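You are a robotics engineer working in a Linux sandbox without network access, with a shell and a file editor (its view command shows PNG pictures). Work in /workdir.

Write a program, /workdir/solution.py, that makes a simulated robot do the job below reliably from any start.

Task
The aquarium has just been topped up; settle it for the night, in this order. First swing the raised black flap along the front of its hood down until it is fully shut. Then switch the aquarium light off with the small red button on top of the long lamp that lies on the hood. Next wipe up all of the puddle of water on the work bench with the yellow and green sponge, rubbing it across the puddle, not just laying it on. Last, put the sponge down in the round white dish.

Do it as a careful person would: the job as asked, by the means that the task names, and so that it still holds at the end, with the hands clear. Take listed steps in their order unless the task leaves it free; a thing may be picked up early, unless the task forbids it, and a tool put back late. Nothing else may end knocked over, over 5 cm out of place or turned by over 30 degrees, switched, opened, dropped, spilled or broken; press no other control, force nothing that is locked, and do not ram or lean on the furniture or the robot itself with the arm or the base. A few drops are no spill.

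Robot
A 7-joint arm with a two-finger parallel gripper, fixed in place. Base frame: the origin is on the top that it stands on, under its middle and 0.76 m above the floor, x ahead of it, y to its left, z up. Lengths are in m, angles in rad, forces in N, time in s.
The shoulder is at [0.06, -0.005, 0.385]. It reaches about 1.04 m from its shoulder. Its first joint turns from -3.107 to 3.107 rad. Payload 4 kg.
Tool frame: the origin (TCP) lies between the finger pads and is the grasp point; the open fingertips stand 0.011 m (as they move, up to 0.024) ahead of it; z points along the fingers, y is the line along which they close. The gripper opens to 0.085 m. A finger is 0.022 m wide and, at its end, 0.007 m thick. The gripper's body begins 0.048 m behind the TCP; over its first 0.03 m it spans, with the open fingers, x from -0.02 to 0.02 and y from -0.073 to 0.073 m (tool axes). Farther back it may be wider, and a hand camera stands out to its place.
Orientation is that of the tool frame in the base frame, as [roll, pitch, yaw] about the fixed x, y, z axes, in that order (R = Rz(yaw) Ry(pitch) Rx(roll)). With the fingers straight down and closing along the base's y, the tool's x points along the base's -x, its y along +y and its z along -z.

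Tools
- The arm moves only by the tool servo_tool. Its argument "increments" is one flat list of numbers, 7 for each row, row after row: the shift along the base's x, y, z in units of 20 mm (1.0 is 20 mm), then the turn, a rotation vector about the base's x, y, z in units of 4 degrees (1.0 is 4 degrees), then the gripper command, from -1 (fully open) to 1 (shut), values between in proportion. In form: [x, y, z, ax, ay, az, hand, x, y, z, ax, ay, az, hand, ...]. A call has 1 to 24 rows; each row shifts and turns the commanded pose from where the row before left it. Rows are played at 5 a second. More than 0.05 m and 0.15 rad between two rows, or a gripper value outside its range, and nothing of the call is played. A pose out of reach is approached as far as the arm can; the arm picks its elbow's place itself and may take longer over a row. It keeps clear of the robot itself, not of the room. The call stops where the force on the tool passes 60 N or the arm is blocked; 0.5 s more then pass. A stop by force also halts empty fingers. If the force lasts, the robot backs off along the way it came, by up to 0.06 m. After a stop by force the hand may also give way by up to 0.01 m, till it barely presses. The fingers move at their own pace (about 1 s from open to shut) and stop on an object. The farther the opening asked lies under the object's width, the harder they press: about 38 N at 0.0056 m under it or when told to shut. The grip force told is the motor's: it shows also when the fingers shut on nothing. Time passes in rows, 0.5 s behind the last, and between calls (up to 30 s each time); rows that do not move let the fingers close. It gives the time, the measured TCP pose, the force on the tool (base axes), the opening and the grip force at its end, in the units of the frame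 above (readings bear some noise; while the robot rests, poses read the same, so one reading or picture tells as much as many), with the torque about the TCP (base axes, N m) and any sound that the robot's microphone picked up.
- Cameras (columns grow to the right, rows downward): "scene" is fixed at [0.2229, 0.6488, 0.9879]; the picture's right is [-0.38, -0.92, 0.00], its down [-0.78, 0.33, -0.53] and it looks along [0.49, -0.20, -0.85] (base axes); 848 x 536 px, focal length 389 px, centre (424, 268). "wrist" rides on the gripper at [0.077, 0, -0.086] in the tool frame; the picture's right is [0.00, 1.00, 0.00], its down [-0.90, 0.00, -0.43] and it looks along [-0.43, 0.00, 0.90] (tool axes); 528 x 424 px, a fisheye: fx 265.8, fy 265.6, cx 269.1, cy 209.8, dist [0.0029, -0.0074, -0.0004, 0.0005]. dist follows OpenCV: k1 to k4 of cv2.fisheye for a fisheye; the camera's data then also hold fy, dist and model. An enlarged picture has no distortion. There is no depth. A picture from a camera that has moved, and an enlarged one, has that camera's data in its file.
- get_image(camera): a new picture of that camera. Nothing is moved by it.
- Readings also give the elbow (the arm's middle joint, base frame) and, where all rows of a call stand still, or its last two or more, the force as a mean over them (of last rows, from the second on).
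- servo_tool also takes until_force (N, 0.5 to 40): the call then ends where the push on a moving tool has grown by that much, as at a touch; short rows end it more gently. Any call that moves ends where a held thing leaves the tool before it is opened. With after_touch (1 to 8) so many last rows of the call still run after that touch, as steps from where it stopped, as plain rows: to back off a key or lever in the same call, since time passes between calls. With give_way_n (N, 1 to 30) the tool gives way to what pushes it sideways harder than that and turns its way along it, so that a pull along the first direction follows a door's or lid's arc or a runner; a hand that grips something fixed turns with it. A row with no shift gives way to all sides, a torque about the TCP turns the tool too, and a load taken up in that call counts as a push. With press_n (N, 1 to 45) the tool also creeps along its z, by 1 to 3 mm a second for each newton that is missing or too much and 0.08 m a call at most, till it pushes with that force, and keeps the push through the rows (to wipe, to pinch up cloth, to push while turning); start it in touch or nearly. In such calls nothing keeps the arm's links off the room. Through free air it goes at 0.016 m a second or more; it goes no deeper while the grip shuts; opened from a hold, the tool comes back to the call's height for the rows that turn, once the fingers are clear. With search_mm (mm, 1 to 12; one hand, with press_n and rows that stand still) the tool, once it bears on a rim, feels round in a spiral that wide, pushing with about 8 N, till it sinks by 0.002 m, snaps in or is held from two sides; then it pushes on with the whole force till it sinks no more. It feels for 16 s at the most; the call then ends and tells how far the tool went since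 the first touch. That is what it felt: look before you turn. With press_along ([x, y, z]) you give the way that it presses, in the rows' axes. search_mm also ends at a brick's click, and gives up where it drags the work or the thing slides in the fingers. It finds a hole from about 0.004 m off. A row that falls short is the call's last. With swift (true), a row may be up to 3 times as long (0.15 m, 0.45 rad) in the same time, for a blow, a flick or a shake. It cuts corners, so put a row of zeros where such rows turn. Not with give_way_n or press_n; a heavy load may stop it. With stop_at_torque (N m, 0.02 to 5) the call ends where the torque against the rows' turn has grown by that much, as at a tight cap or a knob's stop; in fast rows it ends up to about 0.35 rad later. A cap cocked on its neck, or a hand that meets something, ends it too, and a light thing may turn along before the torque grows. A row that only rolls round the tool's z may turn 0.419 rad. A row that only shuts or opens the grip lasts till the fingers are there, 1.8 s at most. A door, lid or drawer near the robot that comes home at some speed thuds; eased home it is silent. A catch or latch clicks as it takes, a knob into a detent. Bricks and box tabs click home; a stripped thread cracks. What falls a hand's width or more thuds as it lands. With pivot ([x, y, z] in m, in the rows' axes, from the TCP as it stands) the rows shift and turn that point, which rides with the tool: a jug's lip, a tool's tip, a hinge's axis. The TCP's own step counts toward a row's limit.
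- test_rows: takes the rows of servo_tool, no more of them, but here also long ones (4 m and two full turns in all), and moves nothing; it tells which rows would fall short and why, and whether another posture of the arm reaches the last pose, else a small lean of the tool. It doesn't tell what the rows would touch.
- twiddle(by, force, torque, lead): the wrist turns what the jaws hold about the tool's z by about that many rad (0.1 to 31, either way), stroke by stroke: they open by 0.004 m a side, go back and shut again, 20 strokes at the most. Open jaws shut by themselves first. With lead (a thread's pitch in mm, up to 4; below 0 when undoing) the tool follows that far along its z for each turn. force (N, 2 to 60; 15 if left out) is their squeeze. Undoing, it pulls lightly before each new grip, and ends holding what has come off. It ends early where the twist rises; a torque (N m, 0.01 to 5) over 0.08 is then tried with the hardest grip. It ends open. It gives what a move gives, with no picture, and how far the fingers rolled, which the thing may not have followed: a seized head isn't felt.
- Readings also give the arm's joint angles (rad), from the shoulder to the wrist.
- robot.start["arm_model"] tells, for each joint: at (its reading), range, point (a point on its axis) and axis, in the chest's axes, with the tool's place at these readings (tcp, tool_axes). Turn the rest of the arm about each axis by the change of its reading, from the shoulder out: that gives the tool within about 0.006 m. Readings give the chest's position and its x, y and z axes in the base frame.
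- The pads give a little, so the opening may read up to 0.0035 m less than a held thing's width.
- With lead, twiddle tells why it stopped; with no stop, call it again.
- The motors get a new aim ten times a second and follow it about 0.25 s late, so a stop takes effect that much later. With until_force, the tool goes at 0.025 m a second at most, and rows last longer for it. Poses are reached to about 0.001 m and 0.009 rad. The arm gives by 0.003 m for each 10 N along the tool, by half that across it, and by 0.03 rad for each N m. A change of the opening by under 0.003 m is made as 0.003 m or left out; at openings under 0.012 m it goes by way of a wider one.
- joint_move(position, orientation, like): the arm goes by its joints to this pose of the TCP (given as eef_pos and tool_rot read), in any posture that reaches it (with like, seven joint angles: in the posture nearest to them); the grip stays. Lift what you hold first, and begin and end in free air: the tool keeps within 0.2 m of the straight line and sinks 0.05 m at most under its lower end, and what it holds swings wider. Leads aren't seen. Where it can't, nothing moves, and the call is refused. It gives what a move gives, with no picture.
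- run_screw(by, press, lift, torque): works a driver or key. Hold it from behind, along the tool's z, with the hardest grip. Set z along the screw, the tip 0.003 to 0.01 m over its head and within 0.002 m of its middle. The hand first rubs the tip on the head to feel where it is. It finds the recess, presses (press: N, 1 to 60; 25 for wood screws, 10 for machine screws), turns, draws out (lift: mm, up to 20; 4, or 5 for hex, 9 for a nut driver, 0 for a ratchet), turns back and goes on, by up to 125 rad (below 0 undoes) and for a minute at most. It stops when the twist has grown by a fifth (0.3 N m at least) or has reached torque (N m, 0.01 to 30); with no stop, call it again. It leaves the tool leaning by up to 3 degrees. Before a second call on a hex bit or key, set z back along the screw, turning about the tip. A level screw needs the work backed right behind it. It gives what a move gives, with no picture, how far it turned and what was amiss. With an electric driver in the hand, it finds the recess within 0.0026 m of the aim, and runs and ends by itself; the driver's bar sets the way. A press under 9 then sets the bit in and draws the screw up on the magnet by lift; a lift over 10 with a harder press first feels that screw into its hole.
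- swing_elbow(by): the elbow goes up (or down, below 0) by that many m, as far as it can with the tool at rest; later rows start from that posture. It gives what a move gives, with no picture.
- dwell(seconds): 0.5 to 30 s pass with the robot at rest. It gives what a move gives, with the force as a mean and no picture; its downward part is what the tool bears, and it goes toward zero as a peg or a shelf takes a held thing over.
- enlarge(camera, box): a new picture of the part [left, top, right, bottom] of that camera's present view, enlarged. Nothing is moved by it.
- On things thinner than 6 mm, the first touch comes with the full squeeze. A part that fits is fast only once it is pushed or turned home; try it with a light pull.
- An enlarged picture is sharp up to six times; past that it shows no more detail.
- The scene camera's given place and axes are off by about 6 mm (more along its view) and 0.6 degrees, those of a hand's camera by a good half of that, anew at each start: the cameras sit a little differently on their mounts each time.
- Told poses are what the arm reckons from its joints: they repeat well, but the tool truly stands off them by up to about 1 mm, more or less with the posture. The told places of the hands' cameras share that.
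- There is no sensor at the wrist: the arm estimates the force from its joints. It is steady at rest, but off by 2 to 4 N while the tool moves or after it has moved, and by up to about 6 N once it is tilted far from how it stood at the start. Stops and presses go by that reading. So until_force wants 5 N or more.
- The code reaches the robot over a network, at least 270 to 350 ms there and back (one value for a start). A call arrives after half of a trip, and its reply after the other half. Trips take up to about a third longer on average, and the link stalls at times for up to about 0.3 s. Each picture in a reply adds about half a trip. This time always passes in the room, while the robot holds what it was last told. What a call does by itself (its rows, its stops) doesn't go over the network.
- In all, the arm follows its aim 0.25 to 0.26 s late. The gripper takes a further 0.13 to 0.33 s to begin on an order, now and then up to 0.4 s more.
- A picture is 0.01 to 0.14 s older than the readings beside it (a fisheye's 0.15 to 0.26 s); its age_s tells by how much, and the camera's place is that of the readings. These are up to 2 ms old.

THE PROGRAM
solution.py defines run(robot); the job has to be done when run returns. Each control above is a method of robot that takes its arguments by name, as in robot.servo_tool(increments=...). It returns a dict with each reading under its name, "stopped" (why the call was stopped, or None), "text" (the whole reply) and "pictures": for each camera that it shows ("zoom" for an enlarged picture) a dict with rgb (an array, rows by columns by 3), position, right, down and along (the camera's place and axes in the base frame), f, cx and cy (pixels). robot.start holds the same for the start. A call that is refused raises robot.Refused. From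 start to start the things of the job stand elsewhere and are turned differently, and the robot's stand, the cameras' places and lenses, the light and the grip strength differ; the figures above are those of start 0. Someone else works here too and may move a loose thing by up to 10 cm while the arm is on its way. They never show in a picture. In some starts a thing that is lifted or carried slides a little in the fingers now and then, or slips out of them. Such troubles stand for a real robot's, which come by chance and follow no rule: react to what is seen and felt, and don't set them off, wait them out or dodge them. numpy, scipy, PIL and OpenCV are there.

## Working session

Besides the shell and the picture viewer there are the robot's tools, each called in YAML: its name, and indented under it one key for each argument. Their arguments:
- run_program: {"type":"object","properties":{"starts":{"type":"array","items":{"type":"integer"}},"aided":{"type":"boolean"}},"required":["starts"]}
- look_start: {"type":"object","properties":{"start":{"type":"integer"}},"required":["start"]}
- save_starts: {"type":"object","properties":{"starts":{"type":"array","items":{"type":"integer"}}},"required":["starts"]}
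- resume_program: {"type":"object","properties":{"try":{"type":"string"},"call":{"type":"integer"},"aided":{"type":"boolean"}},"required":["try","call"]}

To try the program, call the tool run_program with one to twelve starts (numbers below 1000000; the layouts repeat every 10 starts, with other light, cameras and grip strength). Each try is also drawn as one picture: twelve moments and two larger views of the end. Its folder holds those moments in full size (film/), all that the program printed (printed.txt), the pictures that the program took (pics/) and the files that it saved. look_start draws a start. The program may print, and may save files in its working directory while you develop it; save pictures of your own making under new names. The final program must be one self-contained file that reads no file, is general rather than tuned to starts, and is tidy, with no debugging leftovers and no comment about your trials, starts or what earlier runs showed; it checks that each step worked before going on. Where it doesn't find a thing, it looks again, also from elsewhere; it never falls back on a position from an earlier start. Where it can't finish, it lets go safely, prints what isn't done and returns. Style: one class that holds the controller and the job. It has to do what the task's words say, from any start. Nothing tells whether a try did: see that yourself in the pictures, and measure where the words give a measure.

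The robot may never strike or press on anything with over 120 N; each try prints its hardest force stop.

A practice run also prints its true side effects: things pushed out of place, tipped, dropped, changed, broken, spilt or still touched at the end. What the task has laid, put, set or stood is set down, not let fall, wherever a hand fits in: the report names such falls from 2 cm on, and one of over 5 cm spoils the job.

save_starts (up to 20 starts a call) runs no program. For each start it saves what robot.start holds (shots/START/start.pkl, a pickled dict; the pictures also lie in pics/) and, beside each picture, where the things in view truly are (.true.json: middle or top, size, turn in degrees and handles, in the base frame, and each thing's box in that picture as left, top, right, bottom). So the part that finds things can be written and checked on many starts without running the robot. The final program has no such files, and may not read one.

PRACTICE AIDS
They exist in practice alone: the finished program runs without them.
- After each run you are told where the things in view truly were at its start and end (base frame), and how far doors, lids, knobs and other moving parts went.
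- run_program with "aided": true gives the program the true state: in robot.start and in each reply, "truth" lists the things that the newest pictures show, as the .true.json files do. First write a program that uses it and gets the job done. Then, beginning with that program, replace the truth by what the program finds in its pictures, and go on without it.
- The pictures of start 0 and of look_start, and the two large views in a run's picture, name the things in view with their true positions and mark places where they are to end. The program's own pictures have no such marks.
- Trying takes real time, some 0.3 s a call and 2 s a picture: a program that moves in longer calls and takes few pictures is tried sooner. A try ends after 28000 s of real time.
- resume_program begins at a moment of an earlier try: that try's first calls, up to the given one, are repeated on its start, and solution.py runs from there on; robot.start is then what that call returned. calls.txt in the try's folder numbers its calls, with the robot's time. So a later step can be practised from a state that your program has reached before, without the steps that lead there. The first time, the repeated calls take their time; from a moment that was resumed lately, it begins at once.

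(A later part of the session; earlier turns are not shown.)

View /workdir/v/m31a.png

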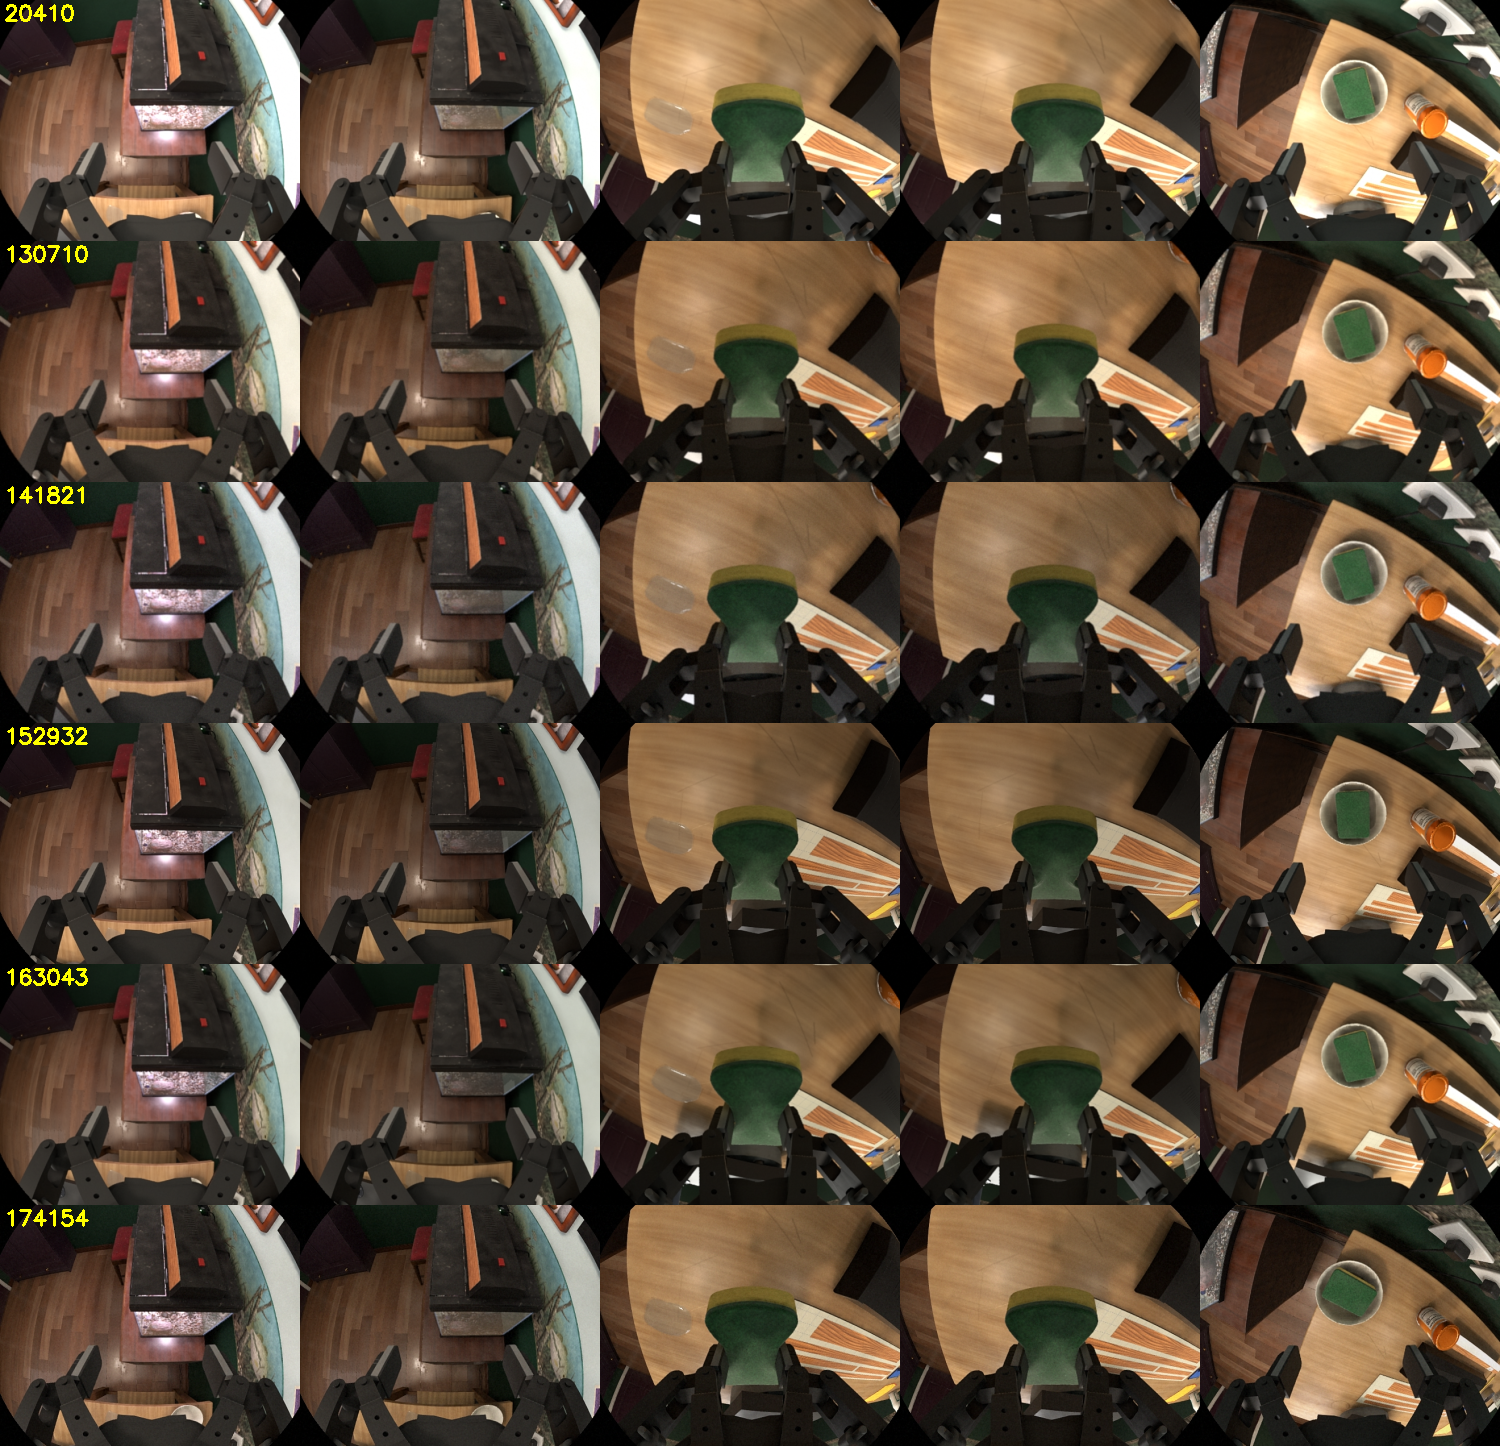

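View /workdir/v/m31b.png

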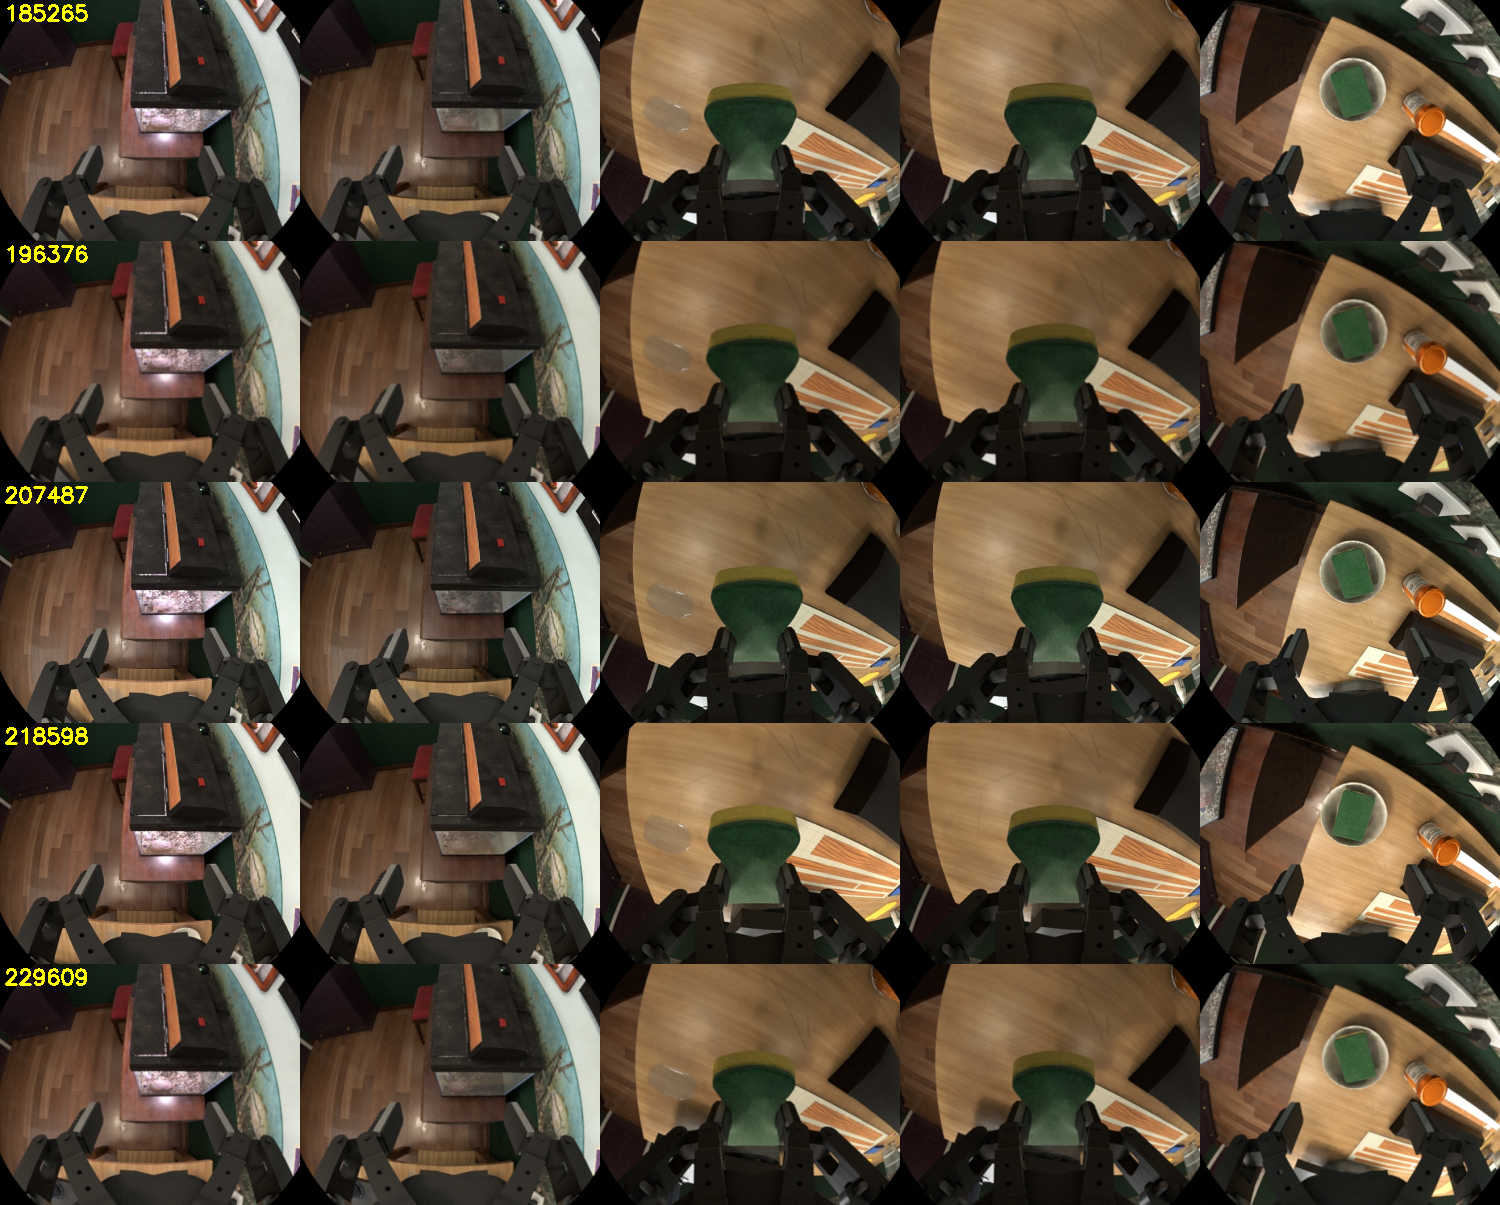

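View /workdir/v/p31.png

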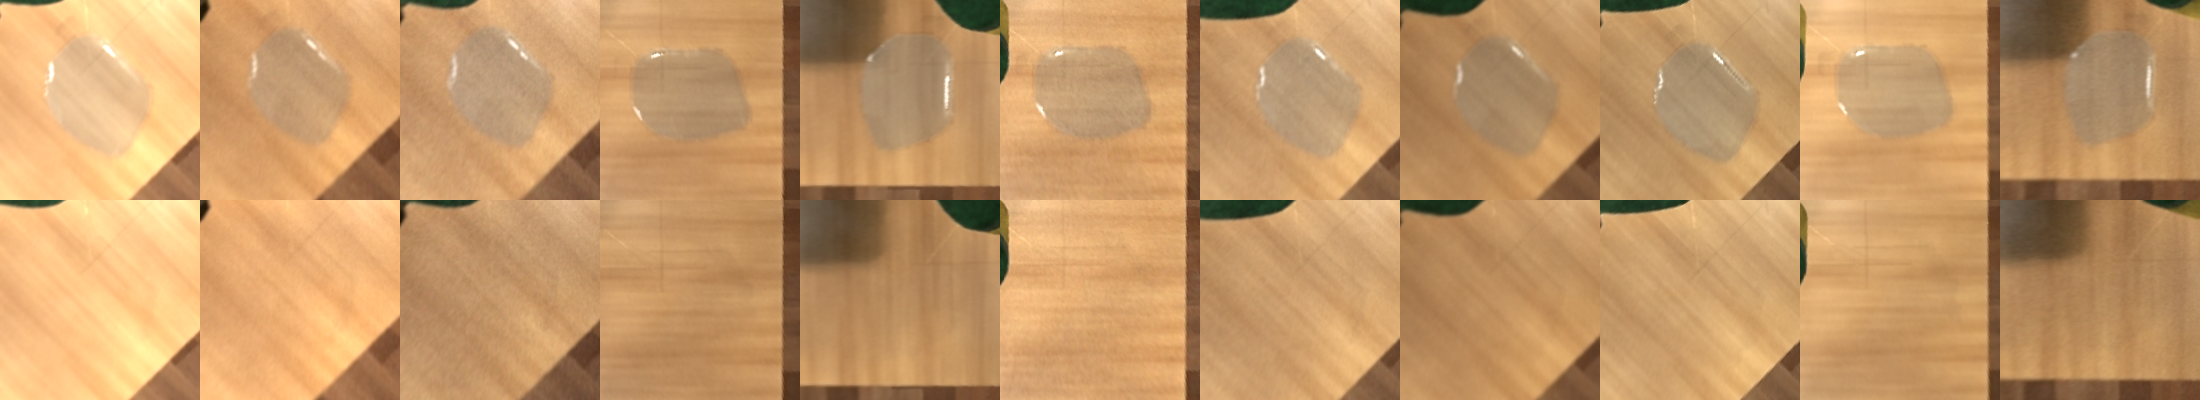

